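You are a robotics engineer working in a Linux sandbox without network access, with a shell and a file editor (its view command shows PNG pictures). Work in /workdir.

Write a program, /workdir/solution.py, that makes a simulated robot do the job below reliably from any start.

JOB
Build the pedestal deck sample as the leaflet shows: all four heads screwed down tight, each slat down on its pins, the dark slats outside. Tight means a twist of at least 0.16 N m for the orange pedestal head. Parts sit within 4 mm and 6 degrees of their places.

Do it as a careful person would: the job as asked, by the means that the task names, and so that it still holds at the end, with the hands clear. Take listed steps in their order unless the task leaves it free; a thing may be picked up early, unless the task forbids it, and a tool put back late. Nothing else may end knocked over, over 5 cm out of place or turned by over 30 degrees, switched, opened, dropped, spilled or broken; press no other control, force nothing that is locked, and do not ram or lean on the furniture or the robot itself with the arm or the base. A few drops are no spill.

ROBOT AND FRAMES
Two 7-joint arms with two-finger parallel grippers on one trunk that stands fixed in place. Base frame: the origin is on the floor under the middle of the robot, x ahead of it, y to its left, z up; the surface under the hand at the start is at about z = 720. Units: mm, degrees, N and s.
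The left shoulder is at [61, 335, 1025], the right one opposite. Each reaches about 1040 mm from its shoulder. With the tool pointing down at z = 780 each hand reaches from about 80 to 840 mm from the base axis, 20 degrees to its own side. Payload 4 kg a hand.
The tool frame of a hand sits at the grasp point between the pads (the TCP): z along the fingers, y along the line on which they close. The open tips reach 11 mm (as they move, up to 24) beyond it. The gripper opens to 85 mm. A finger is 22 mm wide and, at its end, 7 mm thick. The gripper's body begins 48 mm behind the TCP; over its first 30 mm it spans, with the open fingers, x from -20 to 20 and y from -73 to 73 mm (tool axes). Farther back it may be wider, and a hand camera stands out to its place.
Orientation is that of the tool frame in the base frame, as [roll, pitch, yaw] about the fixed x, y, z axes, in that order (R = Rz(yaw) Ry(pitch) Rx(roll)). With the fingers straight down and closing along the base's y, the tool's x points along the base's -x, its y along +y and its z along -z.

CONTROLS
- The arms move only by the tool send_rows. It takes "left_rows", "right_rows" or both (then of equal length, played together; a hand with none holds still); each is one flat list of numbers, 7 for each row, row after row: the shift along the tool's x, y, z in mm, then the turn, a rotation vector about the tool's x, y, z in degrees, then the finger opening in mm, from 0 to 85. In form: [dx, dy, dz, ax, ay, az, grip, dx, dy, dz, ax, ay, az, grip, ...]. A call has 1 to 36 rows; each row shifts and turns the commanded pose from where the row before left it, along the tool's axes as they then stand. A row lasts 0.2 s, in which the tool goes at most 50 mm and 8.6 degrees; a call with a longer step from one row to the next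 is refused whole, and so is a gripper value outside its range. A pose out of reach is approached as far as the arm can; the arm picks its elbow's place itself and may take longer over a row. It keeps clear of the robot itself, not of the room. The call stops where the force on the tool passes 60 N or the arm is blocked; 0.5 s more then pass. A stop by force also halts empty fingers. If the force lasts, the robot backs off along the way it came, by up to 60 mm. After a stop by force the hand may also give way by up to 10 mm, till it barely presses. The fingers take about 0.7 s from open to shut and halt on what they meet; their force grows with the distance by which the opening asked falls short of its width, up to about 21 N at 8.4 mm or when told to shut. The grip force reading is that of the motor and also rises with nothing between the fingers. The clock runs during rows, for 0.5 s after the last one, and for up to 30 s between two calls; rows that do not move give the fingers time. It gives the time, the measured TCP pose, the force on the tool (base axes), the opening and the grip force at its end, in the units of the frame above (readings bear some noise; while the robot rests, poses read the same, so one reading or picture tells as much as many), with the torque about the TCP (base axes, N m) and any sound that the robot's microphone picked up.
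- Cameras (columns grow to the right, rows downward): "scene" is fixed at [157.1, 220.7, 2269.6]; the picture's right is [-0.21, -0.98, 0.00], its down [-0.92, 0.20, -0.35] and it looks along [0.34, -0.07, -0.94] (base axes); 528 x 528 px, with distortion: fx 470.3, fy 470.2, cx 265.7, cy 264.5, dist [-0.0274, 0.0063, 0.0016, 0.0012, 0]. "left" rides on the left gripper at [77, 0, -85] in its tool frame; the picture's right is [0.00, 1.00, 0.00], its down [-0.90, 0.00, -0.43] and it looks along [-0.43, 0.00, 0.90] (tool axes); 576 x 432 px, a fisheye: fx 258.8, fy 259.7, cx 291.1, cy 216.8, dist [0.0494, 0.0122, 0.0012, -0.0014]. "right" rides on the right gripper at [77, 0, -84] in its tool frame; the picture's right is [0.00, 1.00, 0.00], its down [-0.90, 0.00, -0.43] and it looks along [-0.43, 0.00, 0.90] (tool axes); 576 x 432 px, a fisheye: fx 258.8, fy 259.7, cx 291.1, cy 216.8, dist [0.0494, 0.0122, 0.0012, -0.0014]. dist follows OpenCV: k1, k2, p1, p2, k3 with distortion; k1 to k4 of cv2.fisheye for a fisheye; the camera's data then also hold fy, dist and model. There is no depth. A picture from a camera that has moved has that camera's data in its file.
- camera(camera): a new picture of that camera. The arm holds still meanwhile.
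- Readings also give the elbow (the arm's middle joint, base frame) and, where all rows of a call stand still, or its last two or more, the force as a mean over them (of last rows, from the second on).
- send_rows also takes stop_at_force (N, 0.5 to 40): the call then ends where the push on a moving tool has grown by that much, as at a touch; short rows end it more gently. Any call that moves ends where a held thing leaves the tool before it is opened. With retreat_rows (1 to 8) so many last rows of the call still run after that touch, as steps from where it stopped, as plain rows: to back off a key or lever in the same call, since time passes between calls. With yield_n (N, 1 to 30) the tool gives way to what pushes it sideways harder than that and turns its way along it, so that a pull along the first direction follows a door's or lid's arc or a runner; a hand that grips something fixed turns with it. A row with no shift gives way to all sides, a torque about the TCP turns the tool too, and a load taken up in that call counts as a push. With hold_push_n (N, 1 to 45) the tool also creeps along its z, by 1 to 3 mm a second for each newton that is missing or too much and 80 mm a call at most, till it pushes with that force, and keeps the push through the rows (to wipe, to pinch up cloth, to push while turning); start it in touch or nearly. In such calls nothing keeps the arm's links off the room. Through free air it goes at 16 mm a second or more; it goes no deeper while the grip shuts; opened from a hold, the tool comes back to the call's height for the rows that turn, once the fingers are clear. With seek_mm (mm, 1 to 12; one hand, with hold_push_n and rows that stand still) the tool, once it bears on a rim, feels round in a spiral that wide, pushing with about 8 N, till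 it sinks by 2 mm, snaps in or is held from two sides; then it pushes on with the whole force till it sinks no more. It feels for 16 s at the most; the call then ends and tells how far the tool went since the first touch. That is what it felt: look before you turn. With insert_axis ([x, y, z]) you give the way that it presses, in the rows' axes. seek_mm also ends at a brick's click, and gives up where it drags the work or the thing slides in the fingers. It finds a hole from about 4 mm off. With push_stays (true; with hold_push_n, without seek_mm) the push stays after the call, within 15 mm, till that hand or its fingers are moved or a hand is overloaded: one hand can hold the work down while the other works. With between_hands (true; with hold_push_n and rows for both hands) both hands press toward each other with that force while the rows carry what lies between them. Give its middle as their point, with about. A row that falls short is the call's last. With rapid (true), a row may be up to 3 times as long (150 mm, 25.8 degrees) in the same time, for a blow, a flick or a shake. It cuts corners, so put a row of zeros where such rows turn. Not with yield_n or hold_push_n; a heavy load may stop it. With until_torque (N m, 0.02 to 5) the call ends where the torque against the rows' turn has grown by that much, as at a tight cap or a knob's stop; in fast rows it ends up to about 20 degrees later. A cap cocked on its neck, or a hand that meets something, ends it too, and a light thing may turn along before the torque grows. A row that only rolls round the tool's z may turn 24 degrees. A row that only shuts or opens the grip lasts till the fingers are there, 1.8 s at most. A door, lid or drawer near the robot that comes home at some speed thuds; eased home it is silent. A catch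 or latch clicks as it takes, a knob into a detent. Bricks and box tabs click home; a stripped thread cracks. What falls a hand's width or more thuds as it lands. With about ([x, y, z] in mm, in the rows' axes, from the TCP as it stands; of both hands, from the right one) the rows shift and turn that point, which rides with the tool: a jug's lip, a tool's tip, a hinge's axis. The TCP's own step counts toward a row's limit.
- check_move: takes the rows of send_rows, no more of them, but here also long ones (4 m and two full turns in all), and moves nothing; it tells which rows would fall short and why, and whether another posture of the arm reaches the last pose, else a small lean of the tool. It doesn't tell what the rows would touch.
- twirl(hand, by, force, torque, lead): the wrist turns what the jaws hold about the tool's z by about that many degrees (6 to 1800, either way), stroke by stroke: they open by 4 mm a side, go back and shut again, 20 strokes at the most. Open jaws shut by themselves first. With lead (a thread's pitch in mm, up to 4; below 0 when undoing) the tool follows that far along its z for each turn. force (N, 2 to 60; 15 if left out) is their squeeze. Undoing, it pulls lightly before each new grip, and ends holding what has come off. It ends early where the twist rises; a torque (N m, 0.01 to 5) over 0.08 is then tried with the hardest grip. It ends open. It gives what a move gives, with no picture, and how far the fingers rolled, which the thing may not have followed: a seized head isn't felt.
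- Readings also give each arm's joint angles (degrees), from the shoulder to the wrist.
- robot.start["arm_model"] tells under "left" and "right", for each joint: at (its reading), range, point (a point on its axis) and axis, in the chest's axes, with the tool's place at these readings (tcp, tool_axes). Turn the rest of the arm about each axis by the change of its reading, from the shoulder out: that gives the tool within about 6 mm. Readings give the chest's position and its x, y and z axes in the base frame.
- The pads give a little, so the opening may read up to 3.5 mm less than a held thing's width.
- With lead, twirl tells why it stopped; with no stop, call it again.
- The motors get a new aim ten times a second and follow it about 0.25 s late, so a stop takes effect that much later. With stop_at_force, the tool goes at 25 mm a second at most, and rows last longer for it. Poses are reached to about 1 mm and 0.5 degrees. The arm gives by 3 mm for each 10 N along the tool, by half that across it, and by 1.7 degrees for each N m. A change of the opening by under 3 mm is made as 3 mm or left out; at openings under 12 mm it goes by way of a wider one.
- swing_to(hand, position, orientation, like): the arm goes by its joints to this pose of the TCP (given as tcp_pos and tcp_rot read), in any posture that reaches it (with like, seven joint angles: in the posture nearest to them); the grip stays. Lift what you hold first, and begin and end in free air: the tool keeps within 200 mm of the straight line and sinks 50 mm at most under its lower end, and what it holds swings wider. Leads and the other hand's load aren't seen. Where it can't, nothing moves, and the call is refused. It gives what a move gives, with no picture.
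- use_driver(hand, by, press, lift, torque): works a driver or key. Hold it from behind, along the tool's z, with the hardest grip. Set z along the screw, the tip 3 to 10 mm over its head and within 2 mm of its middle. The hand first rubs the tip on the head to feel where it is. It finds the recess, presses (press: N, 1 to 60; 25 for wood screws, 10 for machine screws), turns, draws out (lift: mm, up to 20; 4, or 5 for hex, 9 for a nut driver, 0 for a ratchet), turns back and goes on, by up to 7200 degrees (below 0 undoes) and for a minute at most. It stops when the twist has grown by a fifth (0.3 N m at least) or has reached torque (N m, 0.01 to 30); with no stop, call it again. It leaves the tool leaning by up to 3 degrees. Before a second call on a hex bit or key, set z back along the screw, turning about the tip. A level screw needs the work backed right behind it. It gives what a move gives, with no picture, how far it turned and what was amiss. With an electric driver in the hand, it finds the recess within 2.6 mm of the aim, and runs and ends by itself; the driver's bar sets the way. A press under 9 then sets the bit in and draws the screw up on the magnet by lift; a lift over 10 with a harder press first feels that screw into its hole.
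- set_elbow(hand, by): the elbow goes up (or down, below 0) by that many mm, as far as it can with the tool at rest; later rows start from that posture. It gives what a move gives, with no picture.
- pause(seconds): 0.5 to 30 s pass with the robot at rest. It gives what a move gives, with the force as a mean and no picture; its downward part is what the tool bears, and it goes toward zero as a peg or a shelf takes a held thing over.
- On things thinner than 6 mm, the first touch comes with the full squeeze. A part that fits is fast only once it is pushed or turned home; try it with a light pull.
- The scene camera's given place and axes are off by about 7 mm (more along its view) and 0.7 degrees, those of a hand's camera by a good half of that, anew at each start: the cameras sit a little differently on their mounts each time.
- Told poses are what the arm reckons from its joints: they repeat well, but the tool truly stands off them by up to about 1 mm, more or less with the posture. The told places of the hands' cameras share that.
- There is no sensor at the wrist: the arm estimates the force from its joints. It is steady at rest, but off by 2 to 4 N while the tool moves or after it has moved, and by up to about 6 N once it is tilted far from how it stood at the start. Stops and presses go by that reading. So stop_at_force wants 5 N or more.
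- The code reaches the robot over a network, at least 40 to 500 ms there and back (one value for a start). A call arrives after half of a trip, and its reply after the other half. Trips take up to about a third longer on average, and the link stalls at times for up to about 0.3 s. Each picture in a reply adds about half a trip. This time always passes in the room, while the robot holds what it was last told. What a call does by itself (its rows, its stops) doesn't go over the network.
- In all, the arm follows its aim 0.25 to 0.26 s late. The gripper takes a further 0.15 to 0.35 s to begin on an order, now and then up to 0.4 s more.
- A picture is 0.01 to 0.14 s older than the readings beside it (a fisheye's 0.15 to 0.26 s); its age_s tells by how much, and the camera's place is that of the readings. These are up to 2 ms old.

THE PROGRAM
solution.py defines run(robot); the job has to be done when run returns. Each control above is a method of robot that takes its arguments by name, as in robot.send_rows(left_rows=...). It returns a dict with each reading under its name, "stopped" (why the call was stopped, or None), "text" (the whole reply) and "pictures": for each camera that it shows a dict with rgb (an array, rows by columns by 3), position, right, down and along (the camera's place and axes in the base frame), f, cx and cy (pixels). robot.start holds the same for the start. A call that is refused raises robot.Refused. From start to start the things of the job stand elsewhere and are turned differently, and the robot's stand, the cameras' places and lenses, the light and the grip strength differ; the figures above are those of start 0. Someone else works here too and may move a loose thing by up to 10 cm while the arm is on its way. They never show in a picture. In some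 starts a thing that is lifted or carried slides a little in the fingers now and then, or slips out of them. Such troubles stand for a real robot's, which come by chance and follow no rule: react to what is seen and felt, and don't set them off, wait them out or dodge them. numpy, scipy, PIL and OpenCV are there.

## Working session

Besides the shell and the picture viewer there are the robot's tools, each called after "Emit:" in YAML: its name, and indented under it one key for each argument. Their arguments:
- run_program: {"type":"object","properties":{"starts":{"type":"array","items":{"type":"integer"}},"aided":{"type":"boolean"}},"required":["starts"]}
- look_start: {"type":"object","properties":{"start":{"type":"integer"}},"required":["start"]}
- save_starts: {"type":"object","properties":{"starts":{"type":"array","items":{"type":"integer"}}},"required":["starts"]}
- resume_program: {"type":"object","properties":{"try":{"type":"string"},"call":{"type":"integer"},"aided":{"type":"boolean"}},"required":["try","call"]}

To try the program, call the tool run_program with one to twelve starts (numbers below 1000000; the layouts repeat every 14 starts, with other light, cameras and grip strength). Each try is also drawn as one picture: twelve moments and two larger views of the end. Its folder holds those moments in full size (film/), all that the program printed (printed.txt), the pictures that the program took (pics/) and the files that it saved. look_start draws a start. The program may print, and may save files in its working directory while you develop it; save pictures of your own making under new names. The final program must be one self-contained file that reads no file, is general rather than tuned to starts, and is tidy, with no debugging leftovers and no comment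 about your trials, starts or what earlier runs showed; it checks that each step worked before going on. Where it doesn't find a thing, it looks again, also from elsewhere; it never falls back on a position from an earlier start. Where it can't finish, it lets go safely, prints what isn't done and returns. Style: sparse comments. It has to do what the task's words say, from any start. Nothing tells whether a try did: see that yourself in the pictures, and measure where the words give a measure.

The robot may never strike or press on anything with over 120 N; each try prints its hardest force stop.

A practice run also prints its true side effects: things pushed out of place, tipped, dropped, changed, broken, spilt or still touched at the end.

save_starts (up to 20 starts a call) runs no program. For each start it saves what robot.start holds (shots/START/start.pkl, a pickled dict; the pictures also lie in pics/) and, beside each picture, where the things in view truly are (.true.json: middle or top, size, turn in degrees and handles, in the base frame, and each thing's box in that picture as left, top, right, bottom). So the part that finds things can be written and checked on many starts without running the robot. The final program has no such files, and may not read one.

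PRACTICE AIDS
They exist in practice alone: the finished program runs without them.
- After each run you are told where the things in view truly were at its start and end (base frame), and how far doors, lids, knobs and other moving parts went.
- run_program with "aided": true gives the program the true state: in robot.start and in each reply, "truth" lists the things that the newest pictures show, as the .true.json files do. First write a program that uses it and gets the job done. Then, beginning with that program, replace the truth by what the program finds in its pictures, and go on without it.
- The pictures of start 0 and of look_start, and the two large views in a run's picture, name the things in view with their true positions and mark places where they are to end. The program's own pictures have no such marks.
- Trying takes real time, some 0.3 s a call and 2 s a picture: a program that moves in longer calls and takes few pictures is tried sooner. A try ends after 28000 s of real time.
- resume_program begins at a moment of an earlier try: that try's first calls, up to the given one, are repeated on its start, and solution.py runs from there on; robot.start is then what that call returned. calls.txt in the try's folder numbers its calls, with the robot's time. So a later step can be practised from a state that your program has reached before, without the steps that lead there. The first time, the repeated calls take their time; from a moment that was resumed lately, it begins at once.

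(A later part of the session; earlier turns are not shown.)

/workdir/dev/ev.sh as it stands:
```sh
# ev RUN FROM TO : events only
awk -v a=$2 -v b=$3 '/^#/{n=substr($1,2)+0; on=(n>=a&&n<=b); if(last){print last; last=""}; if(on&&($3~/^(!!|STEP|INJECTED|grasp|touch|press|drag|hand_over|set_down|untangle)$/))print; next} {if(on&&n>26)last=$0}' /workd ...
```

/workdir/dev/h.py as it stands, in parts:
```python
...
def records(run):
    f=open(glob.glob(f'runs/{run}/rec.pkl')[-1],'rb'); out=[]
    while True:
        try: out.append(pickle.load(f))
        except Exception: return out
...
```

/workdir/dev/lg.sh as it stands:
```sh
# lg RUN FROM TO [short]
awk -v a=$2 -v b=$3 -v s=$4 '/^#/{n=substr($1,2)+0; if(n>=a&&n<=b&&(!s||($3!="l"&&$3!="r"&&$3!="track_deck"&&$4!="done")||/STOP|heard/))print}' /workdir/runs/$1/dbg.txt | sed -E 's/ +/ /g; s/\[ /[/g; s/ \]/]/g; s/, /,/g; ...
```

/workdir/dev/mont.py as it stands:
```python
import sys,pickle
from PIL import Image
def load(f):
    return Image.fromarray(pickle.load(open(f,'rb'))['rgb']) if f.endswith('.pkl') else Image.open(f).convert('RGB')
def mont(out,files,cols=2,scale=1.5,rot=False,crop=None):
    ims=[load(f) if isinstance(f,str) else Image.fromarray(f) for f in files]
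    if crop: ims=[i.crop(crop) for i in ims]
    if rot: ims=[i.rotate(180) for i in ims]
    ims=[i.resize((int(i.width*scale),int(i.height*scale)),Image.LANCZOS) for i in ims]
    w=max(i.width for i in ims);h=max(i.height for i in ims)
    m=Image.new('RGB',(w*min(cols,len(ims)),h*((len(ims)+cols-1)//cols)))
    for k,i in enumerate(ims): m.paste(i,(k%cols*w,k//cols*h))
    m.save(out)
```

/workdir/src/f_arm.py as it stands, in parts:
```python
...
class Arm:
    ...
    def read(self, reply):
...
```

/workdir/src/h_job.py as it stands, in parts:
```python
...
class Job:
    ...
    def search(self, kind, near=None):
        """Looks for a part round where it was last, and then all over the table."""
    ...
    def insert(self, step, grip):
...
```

Emit:
run_program:
  starts: [52,53,54,55,56,57,58,59,60,61,62,63]
  aided: true

```text
start 52: the program ran to its end; ended at 567 s after 213 calls; force stops 0; side effects: none; picture: runs/016_start52/film.png
truly, at the start (base frame, mm): black joist pad middle [539.0, -266.0, 735.0], turned 177.0 degrees; black joist pad middle [690.0, -366.0, 735.0], turned -61.0 degrees; black joist pad middle [780.0, -332.0, 735.0], turned 111.0 degrees; black joist pad middle [825.0, -227.0, 735.0], turned -112.0 degrees; aluminum joist middle [673.0, -2.0, 750.0], turned -90.0 degrees; ivory rim board middle [668.0, 688.0, 754.0], turned 0.0 degrees; aluminum joist middle [673.0, -70.0, 750.0], turned -90.0 degrees; ivory rim board middle [668.0, 733.0, 754.0], turned 0.0 degrees; walnut deck slat middle [673.0, 378.0, 741.0], turned 0.0 degrees; sand deck slat middle [624.0, 471.0, 741.0], turned -2.0 degrees; sand deck slat middle [673.0, 618.0, 741.0], turned 0.0 degrees; walnut deck slat middle [673.0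, 538.0, 741.0], turned 0.0 degrees; orange pedestal head middle [517.0, -182.0, 757.0], turned 69.0 degrees; orange pedestal head middle [694.0, -144.0, 757.0], turned 15.0 degrees; orange pedestal head middle [785.0, -127.0, 757.0], turned -93.0 degrees; orange pedestal head middle [579.0, -363.0, 757.0], turned 155.0 degrees
truly, at the end (base frame, mm): black joist pad middle [593.0, -235.0, 735.0], turned -71.0 degrees; black joist pad middle [685.0, -234.0, 735.0], turned 122.0 degrees; black joist pad middle [780.0, -332.0, 735.0], turned 111.0 degrees; black joist pad middle [825.0, -227.0, 734.0], turned -112.0 degrees; aluminum joist middle [673.0, -2.0, 750.0], turned -90.0 degrees; ivory rim board middle [668.0, 688.0, 754.0], turned 0.0 degrees; aluminum joist middle [673.0, -70.0, 750.0], turned -90.0 degrees; ivory rim board middle [668.0, 733.0, 754.0], turned 0.0 degrees; walnut deck slat middle [668.0, 379.0, 741.0], turned 180.0 degrees; sand deck slat middle [624.0, 471.0, 741.0], turned -2.0 degrees; walnut deck slat middle [673.0, 538.0, 741.0], turned 0.0 degrees; orange pedestal head middle [517.0, -182.0, 757.0], turned 69.0 degrees; orange pedestal head middle [690.0, -149.0, 757.0], turned 179.0 degrees; orange pedestal head middle [785.0, -127.0, 757.0], turned -93.0 degrees; orange pedestal head middle [594.0, -145.0, 757.0], turned 138.0 degrees; vice screw bar middle [358.0, -580.0, 926.0], turned to -0.0 degrees (shut 0.0, open 200.0)
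truly, parts that move: vice screw bar turns from 0 (shut) to 200 (open) degrees: -0 at the start, -0 to -0 on the way, -0 at the end
head deck OK 85  err [-0.5  0.2 -0.2] yaw 0.0 tilt 0
    a pad is not where it was
pad deck OK 101  err [-0.2  0.2 -0.3] yaw 0.0 tilt 0
walnut roll OK 85  err [ 0.6  0.1 -0.3] yaw -0.2 tilt 0
head roll OK 74  err [-0.3 -0.8 -0.1] yaw 0.0 tilt 0
head deck OK 81  err [-0.5 -0.6 -0.1] yaw 0.0 tilt 0
pad deck OK 82  err [ 0.3 -1.  -0.1] yaw 0.0 tilt 0
END clock 566.1 cpu 91

start 53: the program ran to its end; ended at 571 s after 238 calls; force stops 0; side effects: none; picture: runs/016_start53/film.png
truly, at the start (base frame, mm): black joist pad middle [526.0, -381.0, 735.0], turned 179.0 degrees; black joist pad middle [681.0, -395.0, 732.0], turned -119.0 degrees; black joist pad middle [763.0, -152.0, 735.0], turned -90.0 degrees; black joist pad middle [809.0, -223.0, 735.0], turned 65.0 degrees; aluminum joist middle [673.0, -2.0, 750.0], turned -90.0 degrees; ivory rim board middle [668.0, 688.0, 754.0], turned 0.0 degrees; aluminum joist middle [673.0, -70.0, 750.0], turned -90.0 degrees; ivory rim board middle [668.0, 733.0, 754.0], turned 0.0 degrees; walnut deck slat middle [673.0, 378.0, 741.0], turned 0.0 degrees; sand deck slat middle [673.0, 458.0, 741.0], turned 0.0 degrees; sand deck slat middle [673.0, 618.0, 741.0], turned 0.0 degrees; walnut deck slat middle [639.0, 539.0, 741.0], turned -178.0 degrees; orange pedestal head middle [532.0, -137.0, 757.0], turned -47.0 degrees; orange pedestal head middle [786.0, -349.0, 757.0], turned 149.0 degrees; orange pedestal head middle [657.0, -169.0, 757.0], turned -90.0 degrees; orange pedestal head middle [647.0, -278.0, 757.0], turned 11.0 degrees
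truly, at the end (base frame, mm): black joist pad middle [575.0, -218.0, 735.0], turned -164.0 degrees; black joist pad middle [681.0, -395.0, 732.0], turned -119.0 degrees; black joist pad middle [742.0, -145.0, 735.0], turned -121.0 degrees; black joist pad middle [809.0, -223.0, 735.0], turned 65.0 degrees; aluminum joist middle [612.0, 1.0, 750.0], turned -90.0 degrees; ivory rim board middle [555.0, -337.0, 754.0], turned -53.0 degrees; aluminum joist middle [673.0, -70.0, 750.0], turned -90.0 degrees; ivory rim board middle [668.0, 733.0, 754.0], turned -1.0 degrees; walnut deck slat middle [673.0, 378.0, 741.0], turned 0.0 degrees; sand deck slat middle [673.0, 458.0, 741.0], turned 0.0 degrees; sand deck slat middle [673.0, 618.0, 741.0], turned 0.0 degrees; walnut deck slat middle [639.0, 539.0, 741.0], turned -178.0 degrees; orange pedestal head middle [594.0, -126.0, 757.0], turned -133.0 degrees; orange pedestal head middle [786.0, -349.0, 757.0], turned 149.0 degrees; orange pedestal head middle [657.0, -169.0, 757.0], turned -90.0 degrees; orange pedestal head middle [557.0, 688.0, 757.0], turned 105.0 degrees
pad deck OK 74  err [-0.1  0.9 -0.1] yaw 0.0 tilt 0
pad deck OK 64  err [-0.3  1.2 -0.1] yaw 0.0 tilt 0
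    a rim cannot be set down
rim deck LOST
head roll OK 91  err [-0.2 -0.3 -0.1] yaw 0.0 tilt 0
joist deck OK 68  err [-0.9  0.1 -0.5] yaw -0.0 tilt 0
head deck OK 87  err [ 0.2  0.  -0.1] yaw 0.0 tilt 0
END clock 570.4 cpu 167

start 54: the program ran to its end; ended at 567 s after 218 calls; force stops 0; side effects: none; picture: runs/016_start54/film.png
truly, at the start (base frame, mm): black joist pad middle [554.0, -331.0, 735.0], turned -19.0 degrees; black joist pad middle [699.0, -373.0, 735.0], turned -75.0 degrees; black joist pad middle [789.0, -336.0, 735.0], turned 128.0 degrees; black joist pad middle [830.0, -186.0, 732.0], turned -165.0 degrees; aluminum joist middle [833.0, -12.0, 749.0], turned -92.0 degrees; ivory rim board middle [668.0, 688.0, 754.0], turned 0.0 degrees; aluminum joist middle [673.0, -70.0, 750.0], turned -90.0 degrees; ivory rim board middle [668.0, 733.0, 754.0], turned 0.0 degrees; walnut deck slat middle [673.0, 378.0, 741.0], turned 0.0 degrees; sand deck slat middle [673.0, 458.0, 741.0], turned 0.0 degrees; sand deck slat middle [673.0, 618.0, 741.0], turned 0.0 degrees; walnut deck slat middle [673.0, 538.0, 741.0], turned 0.0 degrees; orange pedestal head middle [573.0, -152.0, 757.0], turned 180.0 degrees; orange pedestal head middle [556.0, -242.0, 757.0], turned 24.0 degrees; orange pedestal head middle [716.0, -140.0, 757.0], turned -179.0 degrees; orange pedestal head middle [668.0, -242.0, 757.0], turned 180.0 degrees
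truly, at the end (base frame, mm): black joist pad middle [554.0, -331.0, 735.0], turned -19.0 degrees; black joist pad middle [596.0, 0.0, 735.0], turned -14.0 degrees; black joist pad middle [789.0, -336.0, 735.0], turned 129.0 degrees; aluminum joist middle [843.0, -13.0, 749.0], turned -91.0 degrees; ivory rim board middle [668.0, 688.0, 754.0], turned 0.0 degrees; aluminum joist middle [673.0, -70.0, 750.0], turned -90.0 degrees; ivory rim board middle [668.0, 733.0, 754.0], turned 0.0 degrees; walnut deck slat middle [668.0, 378.0, 741.0], turned 0.0 degrees; sand deck slat middle [673.0, 458.0, 741.0], turned 0.0 degrees; sand deck slat middle [673.0, 618.0, 741.0], turned 0.0 degrees; walnut deck slat middle [673.0, 538.0, 741.0], turned 0.0 degrees; orange pedestal head middle [573.0, -152.0, 757.0], turned -180.0 degrees; orange pedestal head middle [556.0, -242.0, 757.0], turned 24.0 degrees; orange pedestal head middle [716.0, -140.0, 757.0], turned -179.0 degrees; orange pedestal head middle [668.0, -1.0, 757.0], turned -89.0 degrees; pedestal paver middle [688.0, 183.0, 754.0], turned -90.0 degrees
truly, parts that move: vice screw bar turns from 0 (shut) to 200 (open) degrees: -0 at the start, -0 to -0 on the way, -0 at the end
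pad deck OK 91  err [ 0.7 -0.6 -0.6] yaw 0.0 tilt 180
walnut roll OK 73  err [ 0.8  0.3 -0.5] yaw 0.2 tilt 0
    a head is not where it was
head deck OK 194  err [ 0.2 -0.5 -0.4] yaw 0.0 tilt 0
head deck OK 86  err [ 0.4 -0.8 -0.5] yaw 0.0 tilt 0
pad deck OK 69  err [-0.1 -0.7 -0.5] yaw 0.0 tilt 180
END clock 565.9 cpu 75

start 55: the program ran to its end; ended at 578 s after 225 calls; force stops 0; side effects: none; picture: runs/016_start55/film.png
truly, at the start (base frame, mm): black joist pad middle [548.0, -318.0, 735.0], turned 41.0 degrees; black joist pad middle [756.0, -391.0, 734.0], turned -111.0 degrees; black joist pad middle [829.0, -270.0, 733.0], turned 16.0 degrees; black joist pad middle [518.0, -155.0, 735.0], turned -89.0 degrees; aluminum joist middle [720.0, 2.0, 750.0], turned 92.0 degrees; ivory rim board middle [668.0, 688.0, 754.0], turned 0.0 degrees; aluminum joist middle [683.0, -66.0, 750.0], turned 89.0 degrees; ivory rim board middle [668.0, 733.0, 754.0], turned 0.0 degrees; walnut deck slat middle [526.0, 262.0, 741.0], turned 86.0 degrees; sand deck slat middle [673.0, 458.0, 741.0], turned 0.0 degrees; sand deck slat middle [673.0, 618.0, 741.0], turned 0.0 degrees; walnut deck slat middle [673.0, 538.0, 741.0], turned 0.0 degrees; orange pedestal head middle [525.0, 61.0, 757.0], turned -67.0 degrees; orange pedestal head middle [527.0, -227.0, 757.0], turned 108.0 degrees; orange pedestal head middle [700.0, -229.0, 757.0], turned -34.0 degrees; orange pedestal head middle [553.0, -407.0, 752.0], turned -66.0 degrees
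truly, at the end (base frame, mm): black joist pad middle [631.0, -72.0, 735.0], turned 74.0 degrees; black joist pad middle [756.0, -391.0, 734.0], turned -111.0 degrees; black joist pad middle [829.0, -270.0, 733.0], turned 16.0 degrees; black joist pad middle [518.0, -155.0, 735.0], turned -89.0 degrees; aluminum joist middle [720.0, 1.0, 750.0], turned 92.0 degrees; ivory rim board middle [705.0, -145.0, 754.0], turned 0.0 degrees; aluminum joist middle [734.0, 151.0, 778.0], turned 110.0 degrees; ivory rim board middle [668.0, 733.0, 754.0], turned 0.0 degrees; walnut deck slat middle [526.0, 262.0, 741.0], turned 86.0 degrees; sand deck slat middle [673.0, 458.0, 741.0], turned 0.0 degrees; sand deck slat middle [673.0, 618.0, 741.0], turned 0.0 degrees; walnut deck slat middle [673.0, 538.0, 741.0], turned 0.0 degrees; orange pedestal head middle [525.0, 61.0, 757.0], turned -67.0 degrees; orange pedestal head middle [527.0, -227.0, 757.0], turned 108.0 degrees; orange pedestal head middle [687.0, 379.0, 757.0], turned 164.0 degrees; orange pedestal head middle [553.0, -407.0, 752.0], turned -67.0 degrees
truly, parts that move: vice screw bar turns from 0 (shut) to 200 (open) degrees: -0 at the start, -0 to -0 on the way, -0 at the end
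    a rim cannot be set down
rim deck OK 181  err [ 0.6 -1.2  0.8] yaw 0.0 tilt 0
upset failed a rim left the fingers
rim roll OK 80  err [ 0.1 -0.4  0.8] yaw 0.4 tilt 0
head deck OK 96  err [-0.5 -0.1  0.3] yaw 0.0 tilt 0
joist deck LOST
pad deck OK 88  err [-0.3 -0.5  0.2] yaw 0.0 tilt 0
END clock 577.5 cpu 203

start 56: the program ran to its end; ended at 525 s after 201 calls; force stops 0; side effects: none; picture: runs/016_start56/film.png
truly, at the start (base frame, mm): black joist pad middle [590.0, -146.0, 735.0], turned -101.0 degrees; black joist pad middle [684.0, -367.0, 735.0], turned 20.0 degrees; black joist pad middle [684.0, -242.0, 735.0], turned 112.0 degrees; black joist pad middle [546.0, -389.0, 735.0], turned 103.0 degrees; aluminum joist middle [673.0, -2.0, 750.0], turned -90.0 degrees; ivory rim board middle [668.0, 688.0, 754.0], turned 0.0 degrees; aluminum joist middle [673.0, -70.0, 750.0], turned -90.0 degrees; ivory rim board middle [668.0, 733.0, 754.0], turned 0.0 degrees; walnut deck slat middle [673.0, 378.0, 741.0], turned 0.0 degrees; sand deck slat middle [673.0, 458.0, 741.0], turned 0.0 degrees; sand deck slat middle [673.0, 618.0, 741.0], turned 0.0 degrees; walnut deck slat middle [673.0, 538.0, 741.0], turned 0.0 degrees; orange pedestal head middle [840.0, -226.0, 753.0], turned -180.0 degrees; orange pedestal head middle [591.0, -238.0, 757.0], turned -159.0 degrees; orange pedestal head middle [793.0, -148.0, 757.0], turned 145.0 degrees; orange pedestal head middle [770.0, -363.0, 757.0], turned -47.0 degrees
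truly, at the end (base frame, mm): black joist pad middle [590.0, -146.0, 735.0], turned -101.0 degrees; black joist pad middle [684.0, -367.0, 735.0], turned 20.0 degrees; black joist pad middle [684.0, -242.0, 735.0], turned 112.0 degrees; black joist pad middle [546.0, -389.0, 734.0], turned 103.0 degrees; aluminum joist middle [673.0, -2.0, 750.0], turned -90.0 degrees; ivory rim board middle [668.0, 688.0, 754.0], turned 0.0 degrees; aluminum joist middle [673.0, -70.0, 750.0], turned -90.0 degrees; ivory rim board middle [558.0, -215.0, 754.0], turned -60.0 degrees; walnut deck slat middle [673.0, 378.0, 741.0], turned 0.0 degrees; sand deck slat middle [673.0, 458.0, 741.0], turned 0.0 degrees; sand deck slat middle [673.0, 618.0, 741.0], turned 0.0 degrees; walnut deck slat middle [673.0, 538.0, 741.0], turned 0.0 degrees; orange pedestal head middle [840.0, -226.0, 753.0], turned -180.0 degrees; orange pedestal head middle [667.0, -144.0, 757.0], turned -121.0 degrees; orange pedestal head middle [793.0, -148.0, 757.0], turned 145.0 degrees; orange pedestal head middle [770.0, -363.0, 757.0], turned -47.0 degrees
head deck OK 96  err [0.2 0.3 0.2] yaw 0.0 tilt 0
    a rim cannot be set down
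rim deck OK 188  err [-0.  -0.5  0.8] yaw 0.1 tilt 0
    a rim cannot be set down
rim roll OK 196  err [-0.1  0.   0.8] yaw 0.0 tilt 0
END clock 524.2 cpu 113

start 57: the program ran to its end; ended at 591 s after 221 calls; force stops 0; side effects: deck rim1 is still touched; picture: runs/016_start57/film.png
truly, at the start (base frame, mm): black joist pad middle [728.0, -315.0, 735.0], turned 145.0 degrees; black joist pad middle [770.0, -396.0, 732.0], turned 159.0 degrees; black joist pad middle [831.0, -278.0, 735.0], turned -157.0 degrees; black joist pad middle [590.0, -384.0, 735.0], turned 66.0 degrees; aluminum joist middle [739.0, -18.0, 750.0], turned -91.0 degrees; ivory rim board middle [718.0, 688.0, 754.0], turned 0.0 degrees; aluminum joist middle [723.0, -70.0, 750.0], turned -90.0 degrees; ivory rim board middle [718.0, 733.0, 754.0], turned 0.0 degrees; walnut deck slat middle [676.0, 386.0, 741.0], turned 1.0 degrees; sand deck slat middle [723.0, 458.0, 741.0], turned 0.0 degrees; sand deck slat middle [723.0, 618.0, 741.0], turned 0.0 degrees; walnut deck slat middle [723.0, 538.0, 741.0], turned 0.0 degrees; orange pedestal head middle [549.0, 9.0, 754.0], turned -51.0 degrees; orange pedestal head middle [583.0, -177.0, 757.0], turned 158.0 degrees; orange pedestal head middle [552.0, 101.0, 755.0], turned 175.0 degrees; orange pedestal head middle [678.0, -208.0, 757.0], turned 6.0 degrees
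truly, at the end (base frame, mm): black joist pad middle [754.0, -163.0, 735.0], turned 103.0 degrees; black joist pad middle [770.0, -396.0, 732.0], turned 159.0 degrees; black joist pad middle [831.0, -278.0, 735.0], turned -157.0 degrees; black joist pad middle [590.0, -384.0, 735.0], turned 66.0 degrees; aluminum joist middle [739.0, -18.0, 750.0], turned -92.0 degrees; ivory rim board middle [676.0, -84.0, 835.0], turned 3.0 degrees; aluminum joist middle [646.0, -91.0, 750.0], turned 90.0 degrees; ivory rim board middle [718.0, 733.0, 754.0], turned 0.0 degrees; walnut deck slat middle [676.0, 386.0, 741.0], turned 1.0 degrees; orange pedestal head middle [549.0, 9.0, 754.0], turned -51.0 degrees; orange pedestal head middle [583.0, -177.0, 757.0], turned 158.0 degrees; orange pedestal head middle [552.0, 101.0, 754.0], turned 175.0 degrees; orange pedestal head middle [678.0, -208.0, 757.0], turned 6.0 degrees; vice screw bar middle [408.0, -580.0, 926.0], turned to -0.0 degrees (shut 0.0, open 200.0); pedestal paver middle [738.0, 183.0, 754.0], turned -90.0 degrees; deck kit board middle [718.0, 183.0, 732.0], turned -90.0 degrees
truly, parts that move: vice screw bar turns from 0 (shut) to 200 (open) degrees: -0 at the start, -0 to -0 on the way, -0 at the end
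joist deck OK 87  err [-1.1  0.1 -1. ] yaw -0.2 tilt 0
upset failed the right arm did not get there (out of reach)
pad deck OK 92  err [ 0.6  1.  -0.7] yaw 0.0 tilt 0
walnut roll OK 80  err [-0.4  0.3 -0.6] yaw -0.1 tilt 0
upset failed the right arm did not get there (out of reach)
pad deck OK 87  err [ 0.3  0.5 -0.7] yaw 0.0 tilt 0
pad roll OK 74  err [-0.2  0.5 -0.8] yaw 0.0 tilt 0
    a rim cannot be set down
    there is no place to set a rim down
    there is no place to set a rim down
    there is no place to set a rim down
    there is no place to set a rim down
    there is no place to set a rim down
rim roll FAILED
END clock 590.6 cpu 115

start 58: the program ran to its end; ended at 763 s after 353 calls; force stops 0; side effects: none; picture: runs/016_start58/film.png
truly, at the start (base frame, mm): black joist pad middle [667.0, -177.0, 735.0], turned -139.0 degrees; black joist pad middle [576.0, -379.0, 735.0], turned -5.0 degrees; black joist pad middle [795.0, -166.0, 735.0], turned 42.0 degrees; black joist pad middle [807.0, -260.0, 735.0], turned -48.0 degrees; aluminum joist middle [673.0, -2.0, 750.0], turned -90.0 degrees; ivory rim board middle [668.0, 688.0, 754.0], turned 0.0 degrees; aluminum joist middle [673.0, -70.0, 750.0], turned -90.0 degrees; ivory rim board middle [668.0, 733.0, 754.0], turned 0.0 degrees; walnut deck slat middle [673.0, 378.0, 741.0], turned 0.0 degrees; sand deck slat middle [673.0, 458.0, 741.0], turned 0.0 degrees; sand deck slat middle [673.0, 618.0, 741.0], turned 0.0 degrees; walnut deck slat middle [673.0, 538.0, 741.0], turned 0.0 degrees; orange pedestal head middle [518.0, -162.0, 757.0], turned -8.0 degrees; orange pedestal head middle [526.0, -266.0, 757.0], turned -174.0 degrees; orange pedestal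 head middle [654.0, -260.0, 757.0], turned 78.0 degrees; orange pedestal head middle [745.0, -381.0, 757.0], turned 22.0 degrees
truly, at the end (base frame, mm): black joist pad middle [667.0, -177.0, 735.0], turned -139.0 degrees; black joist pad middle [576.0, -379.0, 735.0], turned -5.0 degrees; black joist pad middle [795.0, -166.0, 735.0], turned 42.0 degrees; black joist pad middle [807.0, -260.0, 735.0], turned -48.0 degrees; aluminum joist middle [649.0, -5.0, 746.0], turned 93.0 degrees; ivory rim board middle [668.0, 688.0, 754.0], turned 0.0 degrees; aluminum joist middle [673.0, -70.0, 750.0], turned -90.0 degrees; ivory rim board middle [668.0, 733.0, 754.0], turned 0.0 degrees; walnut deck slat middle [673.0, 378.0, 741.0], turned 0.0 degrees; sand deck slat middle [673.0, 458.0, 741.0], turned 0.0 degrees; sand deck slat middle [673.0, 618.0, 741.0], turned 0.0 degrees; walnut deck slat middle [673.0, 538.0, 741.0], turned 0.0 degrees; orange pedestal head middle [518.0, -162.0, 757.0], turned -8.0 degrees; orange pedestal head middle [526.0, -266.0, 757.0], turned -174.0 degrees; orange pedestal head middle [654.0, -260.0, 757.0], turned 78.0 degrees; pedestal paver middle [688.0, 183.0, 754.0], turned -90.0 degrees
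truly, parts that move: vice screw bar turns from 0 (shut) to 200 (open) degrees: -0 at the start, -0 to -0 on the way, -0 at the end
    a joist is not where it was
    a joist is not where it was
    a joist lies awkwardly
    a joist lies awkwardly
    a joist lies awkwardly
time
END clock 762.8 cpu 153

start 59: the program ran to its end; ended at 115 s after 47 calls; force stops 0; side effects: deck rim2 is still touched; picture: runs/016_start59/film.png
truly, at the start (base frame, mm): black joist pad middle [738.0, -323.0, 735.0], turned -162.0 degrees; black joist pad middle [641.0, -379.0, 735.0], turned 25.0 degrees; black joist pad middle [805.0, -160.0, 735.0], turned 149.0 degrees; black joist pad middle [816.0, -274.0, 735.0], turned -9.0 degrees; aluminum joist middle [637.0, -6.0, 750.0], turned 98.0 degrees; ivory rim board middle [668.0, 688.0, 754.0], turned 0.0 degrees; aluminum joist middle [673.0, -70.0, 750.0], turned -90.0 degrees; ivory rim board middle [668.0, 733.0, 754.0], turned 0.0 degrees; walnut deck slat middle [673.0, 378.0, 741.0], turned 0.0 degrees; sand deck slat middle [673.0, 458.0, 741.0], turned 0.0 degrees; sand deck slat middle [673.0, 618.0, 741.0], turned 0.0 degrees; walnut deck slat middle [673.0, 538.0, 741.0], turned 0.0 degrees; orange pedestal head middle [575.0, -133.0, 757.0], turned -113.0 degrees; orange pedestal head middle [589.0, -235.0, 757.0], turned -127.0 degrees; orange pedestal head middle [550.0, -355.0, 757.0], turned -60.0 degrees; orange pedestal head middle [685.0, -239.0, 757.0], turned 129.0 degrees
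truly, at the end (base frame, mm): black joist pad middle [738.0, -323.0, 735.0], turned -162.0 degrees; black joist pad middle [641.0, -379.0, 735.0], turned 25.0 degrees; black joist pad middle [805.0, -160.0, 735.0], turned 149.0 degrees; black joist pad middle [816.0, -274.0, 735.0], turned -9.0 degrees; aluminum joist middle [637.0, -6.0, 750.0], turned 98.0 degrees; ivory rim board middle [668.0, 688.0, 754.0], turned 0.0 degrees; aluminum joist middle [673.0, -70.0, 750.0], turned -90.0 degrees; ivory rim board middle [675.0, 298.0, 777.0], turned -66.0 degrees; walnut deck slat middle [672.0, 377.0, 741.0], turned 0.0 degrees; sand deck slat middle [673.0, 458.0, 741.0], turned 0.0 degrees; sand deck slat middle [673.0, 618.0, 741.0], turned 0.0 degrees; walnut deck slat middle [673.0, 538.0, 741.0], turned 0.0 degrees; orange pedestal head middle [575.0, -133.0, 757.0], turned -113.0 degrees; orange pedestal head middle [589.0, -235.0, 757.0], turned -127.0 degrees; orange pedestal head middle [550.0, -355.0, 757.0], turned -60.0 degrees; orange pedestal head middle [685.0, -239.0, 757.0], turned 129.0 degrees
    a rim lies awkwardly
    there is no place to set a rim down
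    there is no place to set a rim down
    there is no place to set a rim down
    there is no place to set a rim down
    there is no place to set a rim down
rim roll FAILED
END clock 114.7 cpu 36

start 60: the program ran to its end; ended at 369 s after 148 calls; force stops 0; side effects: deck rim1 is still touched; picture: runs/016_start60/film.png
truly, at the start (base frame, mm): black joist pad middle [561.0, -364.0, 735.0], turned -180.0 degrees; black joist pad middle [546.0, -142.0, 735.0], turned -51.0 degrees; black joist pad middle [689.0, -234.0, 735.0], turned 126.0 degrees; black joist pad middle [827.0, -231.0, 733.0], turned -24.0 degrees; aluminum joist middle [542.0, 144.0, 750.0], turned -178.0 degrees; ivory rim board middle [668.0, 688.0, 754.0], turned 0.0 degrees; aluminum joist middle [703.0, -5.0, 750.0], turned -100.0 degrees; ivory rim board middle [668.0, 733.0, 754.0], turned 0.0 degrees; walnut deck slat middle [673.0, 378.0, 741.0], turned 0.0 degrees; sand deck slat middle [673.0, 458.0, 741.0], turned 0.0 degrees; sand deck slat middle [673.0, 618.0, 741.0], turned 0.0 degrees; walnut deck slat middle [673.0, 538.0, 741.0], turned 0.0 degrees; orange pedestal head middle [669.0, -133.0, 757.0], turned -163.0 degrees; orange pedestal head middle [691.0, -367.0, 757.0], turned 3.0 degrees; orange pedestal head middle [842.0, -152.0, 752.0], turned -80.0 degrees; orange pedestal head middle [768.0, -373.0, 757.0], turned -2.0 degrees
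truly, at the end (base frame, mm): black joist pad middle [561.0, -364.0, 735.0], turned -180.0 degrees; black joist pad middle [546.0, -142.0, 735.0], turned -51.0 degrees; black joist pad middle [593.0, -216.0, 735.0], turned -148.0 degrees; black joist pad middle [827.0, -231.0, 733.0], turned -23.0 degrees; aluminum joist middle [542.0, 144.0, 750.0], turned -178.0 degrees; ivory rim board middle [681.0, 178.0, 775.0], turned 90.0 degrees; aluminum joist middle [703.0, -5.0, 750.0], turned -100.0 degrees; ivory rim board middle [668.0, 733.0, 754.0], turned 0.0 degrees; walnut deck slat middle [672.0, 378.0, 741.0], turned -1.0 degrees; sand deck slat middle [673.0, 458.0, 741.0], turned 0.0 degrees; sand deck slat middle [673.0, 618.0, 741.0], turned 0.0 degrees; walnut deck slat middle [673.0, 538.0, 741.0], turned 0.0 degrees; orange pedestal head middle [669.0, -133.0, 757.0], turned -163.0 degrees; orange pedestal head middle [691.0, -367.0, 757.0], turned 3.0 degrees; orange pedestal head middle [843.0, -152.0, 752.0], turned -80.0 degrees; orange pedestal head middle [594.0, -71.0, 757.0], turned -6.0 degrees
head roll OK 107  err [ 0.2 -0.8 -0.3] yaw 0.0 tilt 0
    a pad is not where it was
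pad deck OK 153  err [ 0.  -1.4  0.1] yaw 0.0 tilt 0
    a rim lies awkwardly
    there is no place to set a rim down
    there is no place to set a rim down
    there is no place to set a rim down
    there is no place to set a rim down
    there is no place to set a rim down
rim deck FAILED
END clock 369.3 cpu 92

start 61: the program ran to its end; ended at 298 s after 115 calls; force stops 0; side effects: deck rim1 is still touched; picture: runs/016_start61/film.png
truly, at the start (base frame, mm): black joist pad middle [529.0, -293.0, 735.0], turned 171.0 degrees; black joist pad middle [646.0, -370.0, 735.0], turned -177.0 degrees; black joist pad middle [551.0, -185.0, 735.0], turned -158.0 degrees; black joist pad middle [736.0, -247.0, 735.0], turned -91.0 degrees; aluminum joist middle [724.0, -2.0, 750.0], turned 89.0 degrees; ivory rim board middle [668.0, 688.0, 754.0], turned 0.0 degrees; aluminum joist middle [673.0, -70.0, 750.0], turned -90.0 degrees; ivory rim board middle [668.0, 733.0, 754.0], turned 0.0 degrees; walnut deck slat middle [622.0, 373.0, 741.0], turned -172.0 degrees; sand deck slat middle [673.0, 458.0, 741.0], turned 0.0 degrees; sand deck slat middle [673.0, 618.0, 741.0], turned 0.0 degrees; walnut deck slat middle [673.0, 538.0, 741.0], turned 0.0 degrees; orange pedestal head middle [841.0, -250.0, 753.0], turned 13.0 degrees; orange pedestal head middle [692.0, -151.0, 757.0], turned -162.0 degrees; orange pedestal head middle [747.0, -366.0, 757.0], turned 109.0 degrees; orange pedestal head middle [668.0, -242.0, 757.0], turned 180.0 degrees
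truly, at the end (base frame, mm): black joist pad middle [529.0, -293.0, 735.0], turned 171.0 degrees; black joist pad middle [646.0, -370.0, 735.0], turned -177.0 degrees; black joist pad middle [595.0, -217.0, 735.0], turned -91.0 degrees; black joist pad middle [736.0, -247.0, 735.0], turned -91.0 degrees; aluminum joist middle [724.0, -2.0, 750.0], turned 89.0 degrees; ivory rim board middle [616.0, 331.0, 792.0], turned 95.0 degrees; aluminum joist middle [673.0, -70.0, 750.0], turned -90.0 degrees; ivory rim board middle [668.0, 733.0, 754.0], turned 0.0 degrees; walnut deck slat middle [622.0, 373.0, 741.0], turned -172.0 degrees; sand deck slat middle [673.0, 458.0, 741.0], turned 0.0 degrees; sand deck slat middle [673.0, 618.0, 741.0], turned 0.0 degrees; walnut deck slat middle [673.0, 538.0, 741.0], turned 0.0 degrees; orange pedestal head middle [841.0, -250.0, 753.0], turned 14.0 degrees; orange pedestal head middle [692.0, -151.0, 757.0], turned -162.0 degrees; orange pedestal head middle [747.0, -366.0, 757.0], turned 109.0 degrees; orange pedestal head middle [593.0, -127.0, 757.0], turned -179.0 degrees
head deck OK 80  err [ 0.2 -0.2 -0.1] yaw 0.0 tilt 0
    a pad is not where it was
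pad deck OK 93  err [-0.5 -0.4 -0.3] yaw 0.0 tilt 0
    a rim lies awkwardly
    there is no place to set a rim down
    there is no place to set a rim down
    there is no place to set a rim down
    there is no place to set a rim down
    there is no place to set a rim down
rim roll FAILED
END clock 297.6 cpu 74

start 62: the program ran to its end; ended at 248 s after 79 calls; force stops 4, the hardest at 60 N; side effects: none; picture: runs/016_start62/film.png
truly, at the start (base frame, mm): black joist pad middle [577.0, -365.0, 735.0], turned -99.0 degrees; black joist pad middle [686.0, -396.0, 732.0], turned 16.0 degrees; black joist pad middle [826.0, -153.0, 734.0], turned 117.0 degrees; black joist pad middle [675.0, -226.0, 735.0], turned 180.0 degrees; aluminum joist middle [673.0, -2.0, 750.0], turned -90.0 degrees; ivory rim board middle [668.0, 688.0, 754.0], turned 0.0 degrees; aluminum joist middle [673.0, -70.0, 750.0], turned -90.0 degrees; ivory rim board middle [668.0, 733.0, 754.0], turned 0.0 degrees; walnut deck slat middle [673.0, 378.0, 741.0], turned 0.0 degrees; sand deck slat middle [673.0, 458.0, 741.0], turned 0.0 degrees; sand deck slat middle [673.0, 618.0, 741.0], turned 0.0 degrees; walnut deck slat middle [673.0, 538.0, 741.0], turned 0.0 degrees; orange pedestal head middle [516.0, -142.0, 757.0], turned -50.0 degrees; orange pedestal head middle [771.0, -350.0, 757.0], turned -48.0 degrees; orange pedestal head middle [559.0, -233.0, 757.0], turned 142.0 degrees; orange pedestal head middle [679.0, -152.0, 757.0], turned -106.0 degrees
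truly, at the end (base frame, mm): black joist pad middle [577.0, -365.0, 735.0], turned -99.0 degrees; black joist pad middle [686.0, -396.0, 732.0], turned 16.0 degrees; black joist pad middle [826.0, -153.0, 734.0], turned 117.0 degrees; black joist pad middle [675.0, -226.0, 735.0], turned 180.0 degrees; aluminum joist middle [740.0, 219.0, 773.0], turned 180.0 degrees; ivory rim board middle [668.0, 688.0, 754.0], turned 0.0 degrees; aluminum joist middle [673.0, -70.0, 750.0], turned -90.0 degrees; ivory rim board middle [668.0, 733.0, 754.0], turned 0.0 degrees; walnut deck slat middle [673.0, 378.0, 741.0], turned 0.0 degrees; sand deck slat middle [673.0, 458.0, 741.0], turned 0.0 degrees; sand deck slat middle [673.0, 618.0, 741.0], turned 0.0 degrees; walnut deck slat middle [673.0, 538.0, 741.0], turned 0.0 degrees; orange pedestal head middle [516.0, -142.0, 757.0], turned -50.0 degrees; orange pedestal head middle [771.0, -350.0, 757.0], turned -48.0 degrees; orange pedestal head middle [559.0, -233.0, 757.0], turned 143.0 degrees; orange pedestal head middle [679.0, -152.0, 757.0], turned -105.0 degrees
    the left arm did not get there (stopped in row 19 (left hand): the arm was blocked (hand on something outside); the commanded pose is now the measured one)
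    the left arm did not get there (stopped in row 19 (left hand): the force on the tool passed its limit at 60 N (the readings are from after the stop); the commanded pose is now the measured one)
    the left arm did not get there (stopped in row 19 (left hand): the arm was blocked (hand on something outside); the commanded pose is now the measured one)
    the left arm did not get there (stopped in row 19 (left hand): the force on the tool passed its limit at 60 N (the readings are from after the stop); the commanded pose is now the measured one)
    the left arm did not get there (stopped in row 19 (left hand): the force on the tool passed its limit at 60 N (the readings are from after the stop); the commanded pose is now the measured one)
    the left arm did not get there (stopped in row 19 (left hand): the force on the tool passed its limit at 60 N (the readings are from after the stop); the commanded pose is now the measured one)
joist roll FAILED
END clock 247.7 cpu 93

start 63: the program ran to its end; ended at 558 s after 196 calls; force stops 0; side effects: none; picture: runs/016_start63/film.png
truly, at the start (base frame, mm): black joist pad middle [558.0, -306.0, 735.0], turned 177.0 degrees; black joist pad middle [572.0, -378.0, 735.0], turned -145.0 degrees; black joist pad middle [774.0, -169.0, 735.0], turned -47.0 degrees; black joist pad middle [661.0, -350.0, 735.0], turned -39.0 degrees; aluminum joist middle [673.0, -2.0, 750.0], turned -90.0 degrees; ivory rim board middle [668.0, 688.0, 754.0], turned 0.0 degrees; aluminum joist middle [673.0, -70.0, 750.0], turned -90.0 degrees; ivory rim board middle [668.0, 733.0, 754.0], turned 0.0 degrees; walnut deck slat middle [673.0, 378.0, 741.0], turned 0.0 degrees; sand deck slat middle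 [673.0, 458.0, 741.0], turned 0.0 degrees; sand deck slat middle [673.0, 618.0, 741.0], turned 0.0 degrees; walnut deck slat middle [673.0, 538.0, 741.0], turned 0.0 degrees; orange pedestal head middle [744.0, -354.0, 757.0], turned -152.0 degrees; orange pedestal head middle [580.0, -142.0, 757.0], turned -60.0 degrees; orange pedestal head middle [668.0, -152.0, 757.0], turned 180.0 degrees; orange pedestal head middle [776.0, -244.0, 757.0], turned 86.0 degrees
truly, at the end (base frame, mm): black joist pad middle [558.0, -306.0, 735.0], turned 177.0 degrees; black joist pad middle [572.0, -378.0, 735.0], turned -145.0 degrees; black joist pad middle [774.0, -169.0, 735.0], turned -47.0 degrees; black joist pad middle [661.0, -350.0, 735.0], turned -39.0 degrees; aluminum joist middle [673.0, -2.0, 750.0], turned -90.0 degrees; ivory rim board middle [649.0, -53.0, 754.0], turned 180.0 degrees; aluminum joist middle [642.0, 190.0, 771.0], turned -30.0 degrees; ivory rim board middle [668.0, 733.0, 754.0], turned 0.0 degrees; walnut deck slat middle [673.0, 378.0, 741.0], turned 0.0 degrees; sand deck slat middle [678.0, 454.0, 741.0], turned 0.0 degrees; sand deck slat middle [673.0, 618.0, 741.0], turned 0.0 degrees; walnut deck slat middle [673.0, 538.0, 741.0], turned 0.0 degrees; orange pedestal head middle [744.0, -354.0, 757.0], turned -152.0 degrees; orange pedestal head middle [595.0, -222.0, 757.0], turned -50.0 degrees; orange pedestal head middle [668.0, -126.0, 757.0], turned -177.0 degrees; orange pedestal head middle [776.0, -244.0, 757.0], turned 86.0 degrees
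joist roll LOST
    a rim cannot be set down
rim roll OK 232  err [-0.6 -0.9  0.3] yaw -0.2 tilt 0
upset failed a head left the fingers
head deck OK 60  err [ 0.3 -1.  -0.2] yaw 0.0 tilt 0
head deck OK 96  err [ 0.2 -0.9 -0.2] yaw 0.0 tilt 0
END clock 557.2 cpu 156
```

```bash
cd /workdir; export OMP_NUM_THREADS=1 OPENBLAS_NUM_THREADS=1; (nohup python3 dev/rp.py 016_start62 016_start63 016_start55 016_start58 016_start53 016_start61 016_start54 016_start52 016_start60 016_start56 > /tmp/rp16.txt 2>&1 &); sh dev/ev.sh 016_start62 27 50 | cut -c1-100; sh dev/lg.sh 016_start62 43 54 | cut -c1-175; ls runs/016_start62/film
```

```text
#31 grasp left True gap 30.0 of 30 tilt 0
#35 INJECTED joist roll [739. 238. 811.] 48 14
 joist at [673.2 -70.1 750.] yaw -0.1 lean 0.1 | err [0.2 -0.1 0.] yaw -0.1 tilt 0
#44 t118 l 14 to [665.3 172.7 911.2] err [-0.1 -0.2 0.3] 0.1 gap 85.0 F [1.0,-1.2,-2.8] j [-1 68 61 -43] t 0.0
#46 t122 l 15 to [697.8 158.7 911.2] err [0.2 0.3 -0.4] 0.2 gap 85.0 F [1.1,-0.9,-2.5] j [8 63 63 -106] t -0.07
#48 t125 l 9 to [677.5 487.2 971.2] err [-0.8 0.2 0.1] 0.2 gap 85.0 F [0.7,-1.4,-2.8] j [14 43 88 -77] t -0.04
#50 t128 l 10 to [653.3 659.9 951.2] err [-0.3 0.1 -0.2] 0.0 gap 85.0 F [0.5,-0.9,-0.9] j [3 25 95 1] t -0.04
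#52 t131 l 12 to [300. 370. 1015.] err [-1.2 -0.9 -1.] 0.3 gap 85.0 F [2.1,-0.4,-2.5] j [-8 119 68 11] t 0.04
#53 t134 r 11 to [680.7 -292.3 961.2] err [-0.5 0.3 -0.4] 0.2 gap 85.0 F [0.4,0.0,0.7] j [-7 50 83 69] t -0.02
00_0s.png
01_13s.png
02_24s.png
03_35s.png
04_59s.png
05_71s.png
06_115s.png
07_131s.png
08_179s.png
09_204s.png
10_230s.png
11_248s.png
```

```bash
cd /workdir; sh dev/lg.sh 016_start62 63 71 | cut -c1-185; grep -A2 "#64 .*take_stock" runs/016_start62/dbg.txt | cut -c1-120; python3 - <<'E'
import sys; sys.path.insert(0,'dev')
from mont import mont
import glob
p=sorted(glob.glob('runs/016_start62/pics/*left.png')); print(p)
mont('/tmp/m.png',['runs/016_start62/film/08_179s.png','runs/016_start62/film/11_248s.png'],2,1)
E
```

```text
#63 t179 r 14 to [300. -370. 1015.] err [0. -0.7 -0.9] 0.4 gap 85.0 F [-0.5,0.8,1.6] j [23 119 68 6] t 0.16
#64 t184 l 19 to [551.4 812.2 821.6] err [-0.3 -41.8 9.3] 2.5 gap 0.0 F [-0.8,-6.1,1.6] j [-6 50 70 37] t 0.26 STOP row 19: the arm was blocked (hand on something 
#64 t184 !! travel the left arm did not get there (stopped in row 19: the arm was blocked (hand on something outside); the commanded pose is now the measured one)
#65 t186 l 8 to [551.1 770.4 1015.] err [6.2 -1.7 -6.7] 1.8 gap 0.0 F [-0.4,-17.3,-9.4] j [-5 14 107 40] t -0.03
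#66 t192 untangle [-10.2,-6.7,-0.4,118.9,0.0,67.6,9.7]
#67 t197 l 19 to [551.4 812.2 821.6] err [-0.5 -45.1 9.4] 0.7 gap 3.1 F [0.0,-2.4,-2.0] j [1 50 71 41] t 0.07 STOP row 19 force
#67 t197 !! travel the left arm did not get there (stopped in row 19 force
#68 t199 l 8 to [550.9 767.1 1015.] err [0.4 0.7 0.2] 0.1 gap 0.0 F [1.7,-0.6,-2.4] j [1 21 103 41] t 0.0
#69 t204 untangle [-10.1,-6.5,-0.6,118.5,0.1,68.0,9.3]
#70 t210 l 19 to [551.4 812.2 821.6] err [1.5 -41.6 8.4] 2.9 gap 0.0 F [-0.6,-8.0,5.7] j [2 50 70 40] t 0.03 STOP row 19: the arm was blocked (hand on something 
#70 t210 !! travel the left arm did not get there (stopped in row 19: the arm was blocked (hand on something outside); the commanded pose is now the measured one)
#71 t212 l 8 to [552.9 770.6 1015.] err [8.1 -2. -9.1] 2.6 gap 0.0 F [1.2,-20.4,-12.0] j [2 8 110 42] t -0.14
['runs/016_start62/pics/000_left.png', 'runs/016_start62/pics/002_left.png', 'runs/016_start62/pics/005_left.png', 'runs/016_start62/pics/007_left.png', 'runs/016_start62/pics/010_left.png', 'runs/016_start62/pics/012_left.png', 'runs/016_start62/pics/015_left.png', 'runs/016_start62/pics/036_left.png', 'runs/016_start62/pics/038_left.png', 'runs/016_start62/pics/048_left.png', 'runs/016_start62/pics/050_left.png', 'runs/016_start62/pics/053_left.png', 'runs/016_start62/pics/056_left.png', 'runs/016_start62/pics/058_left.png', 'runs/016_start62/pics/061_left.png', 'runs/016_start62/pics/063_left.png', 'runs/016_start62/pics/065_left.png']
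```

View /tmp/m.png

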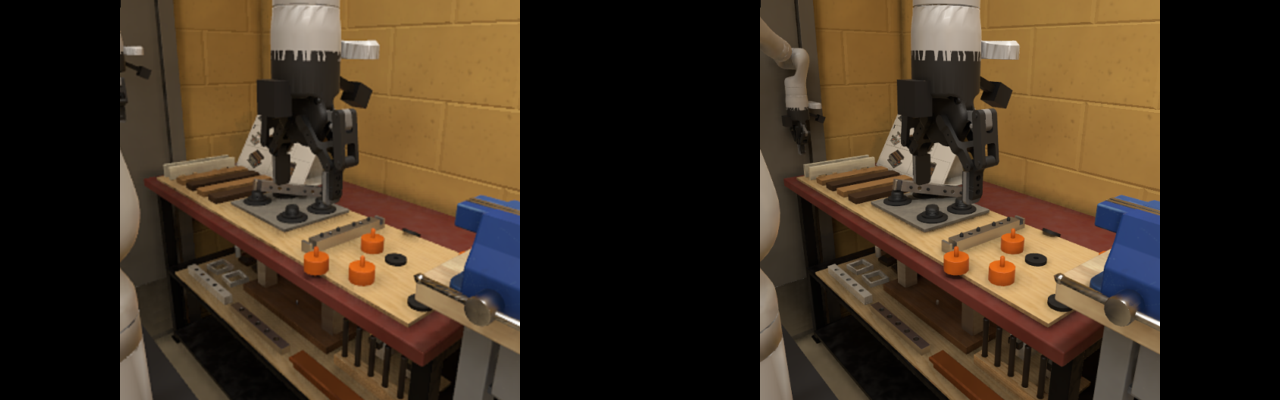

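```bash
cd /workdir; ls runs/016*/cases.pkl; grep -h "INJECTED joist\|INJECTED rim" runs/016_start{55,63,58,53}/dbg.txt; cat > /tmp/a.py <<'E'
exec(open('dev/h.py').read())
import re
ims=[]
for s in (62,63,55,58):
    rec=records('016_start%d'%s); n=int(re.search(r'#(\d+) t\d+ INJECTED joist',open('runs/016_start%d/dbg.txt'%s).read())[1])
    ns=[i for i in range(n,n+9) if rec[i][0]=='camera'][:3]; print(s,ns)
    ims.append([np.asarray(list(rec[i][2]['pictures'].values())[0]['rgb']) for i in ns])
mont('/tmp/m.png',[r[k] for k in range(3) for r in ims],4,1.2,crop=(130,70,450,330))
E
python3 /tmp/a.py
```

```text
runs/016_start62/cases.pkl
runs/016_start63/cases.pkl
#35 t70 INJECTED rim deck [629. 227. 815.] 0 13
#169 t414 INJECTED joist deck [723. 152. 827.] 0 37
#35 t87 INJECTED joist roll [626. 198. 816.] -51 29
#72 t225 INJECTED rim roll [652. 396. 829.] -46 31
#35 t74 INJECTED joist deck [667. 280. 829.] 0 40
#94 t201 INJECTED rim deck [667. 232. 824.] 0 22
#177 t434 INJECTED joist deck [693. 241. 835.] 0 44
62 [37, 39, 41]
63 [37, 39, 41]
55 [171, 173, 175]
58 [37, 39, 41]
```

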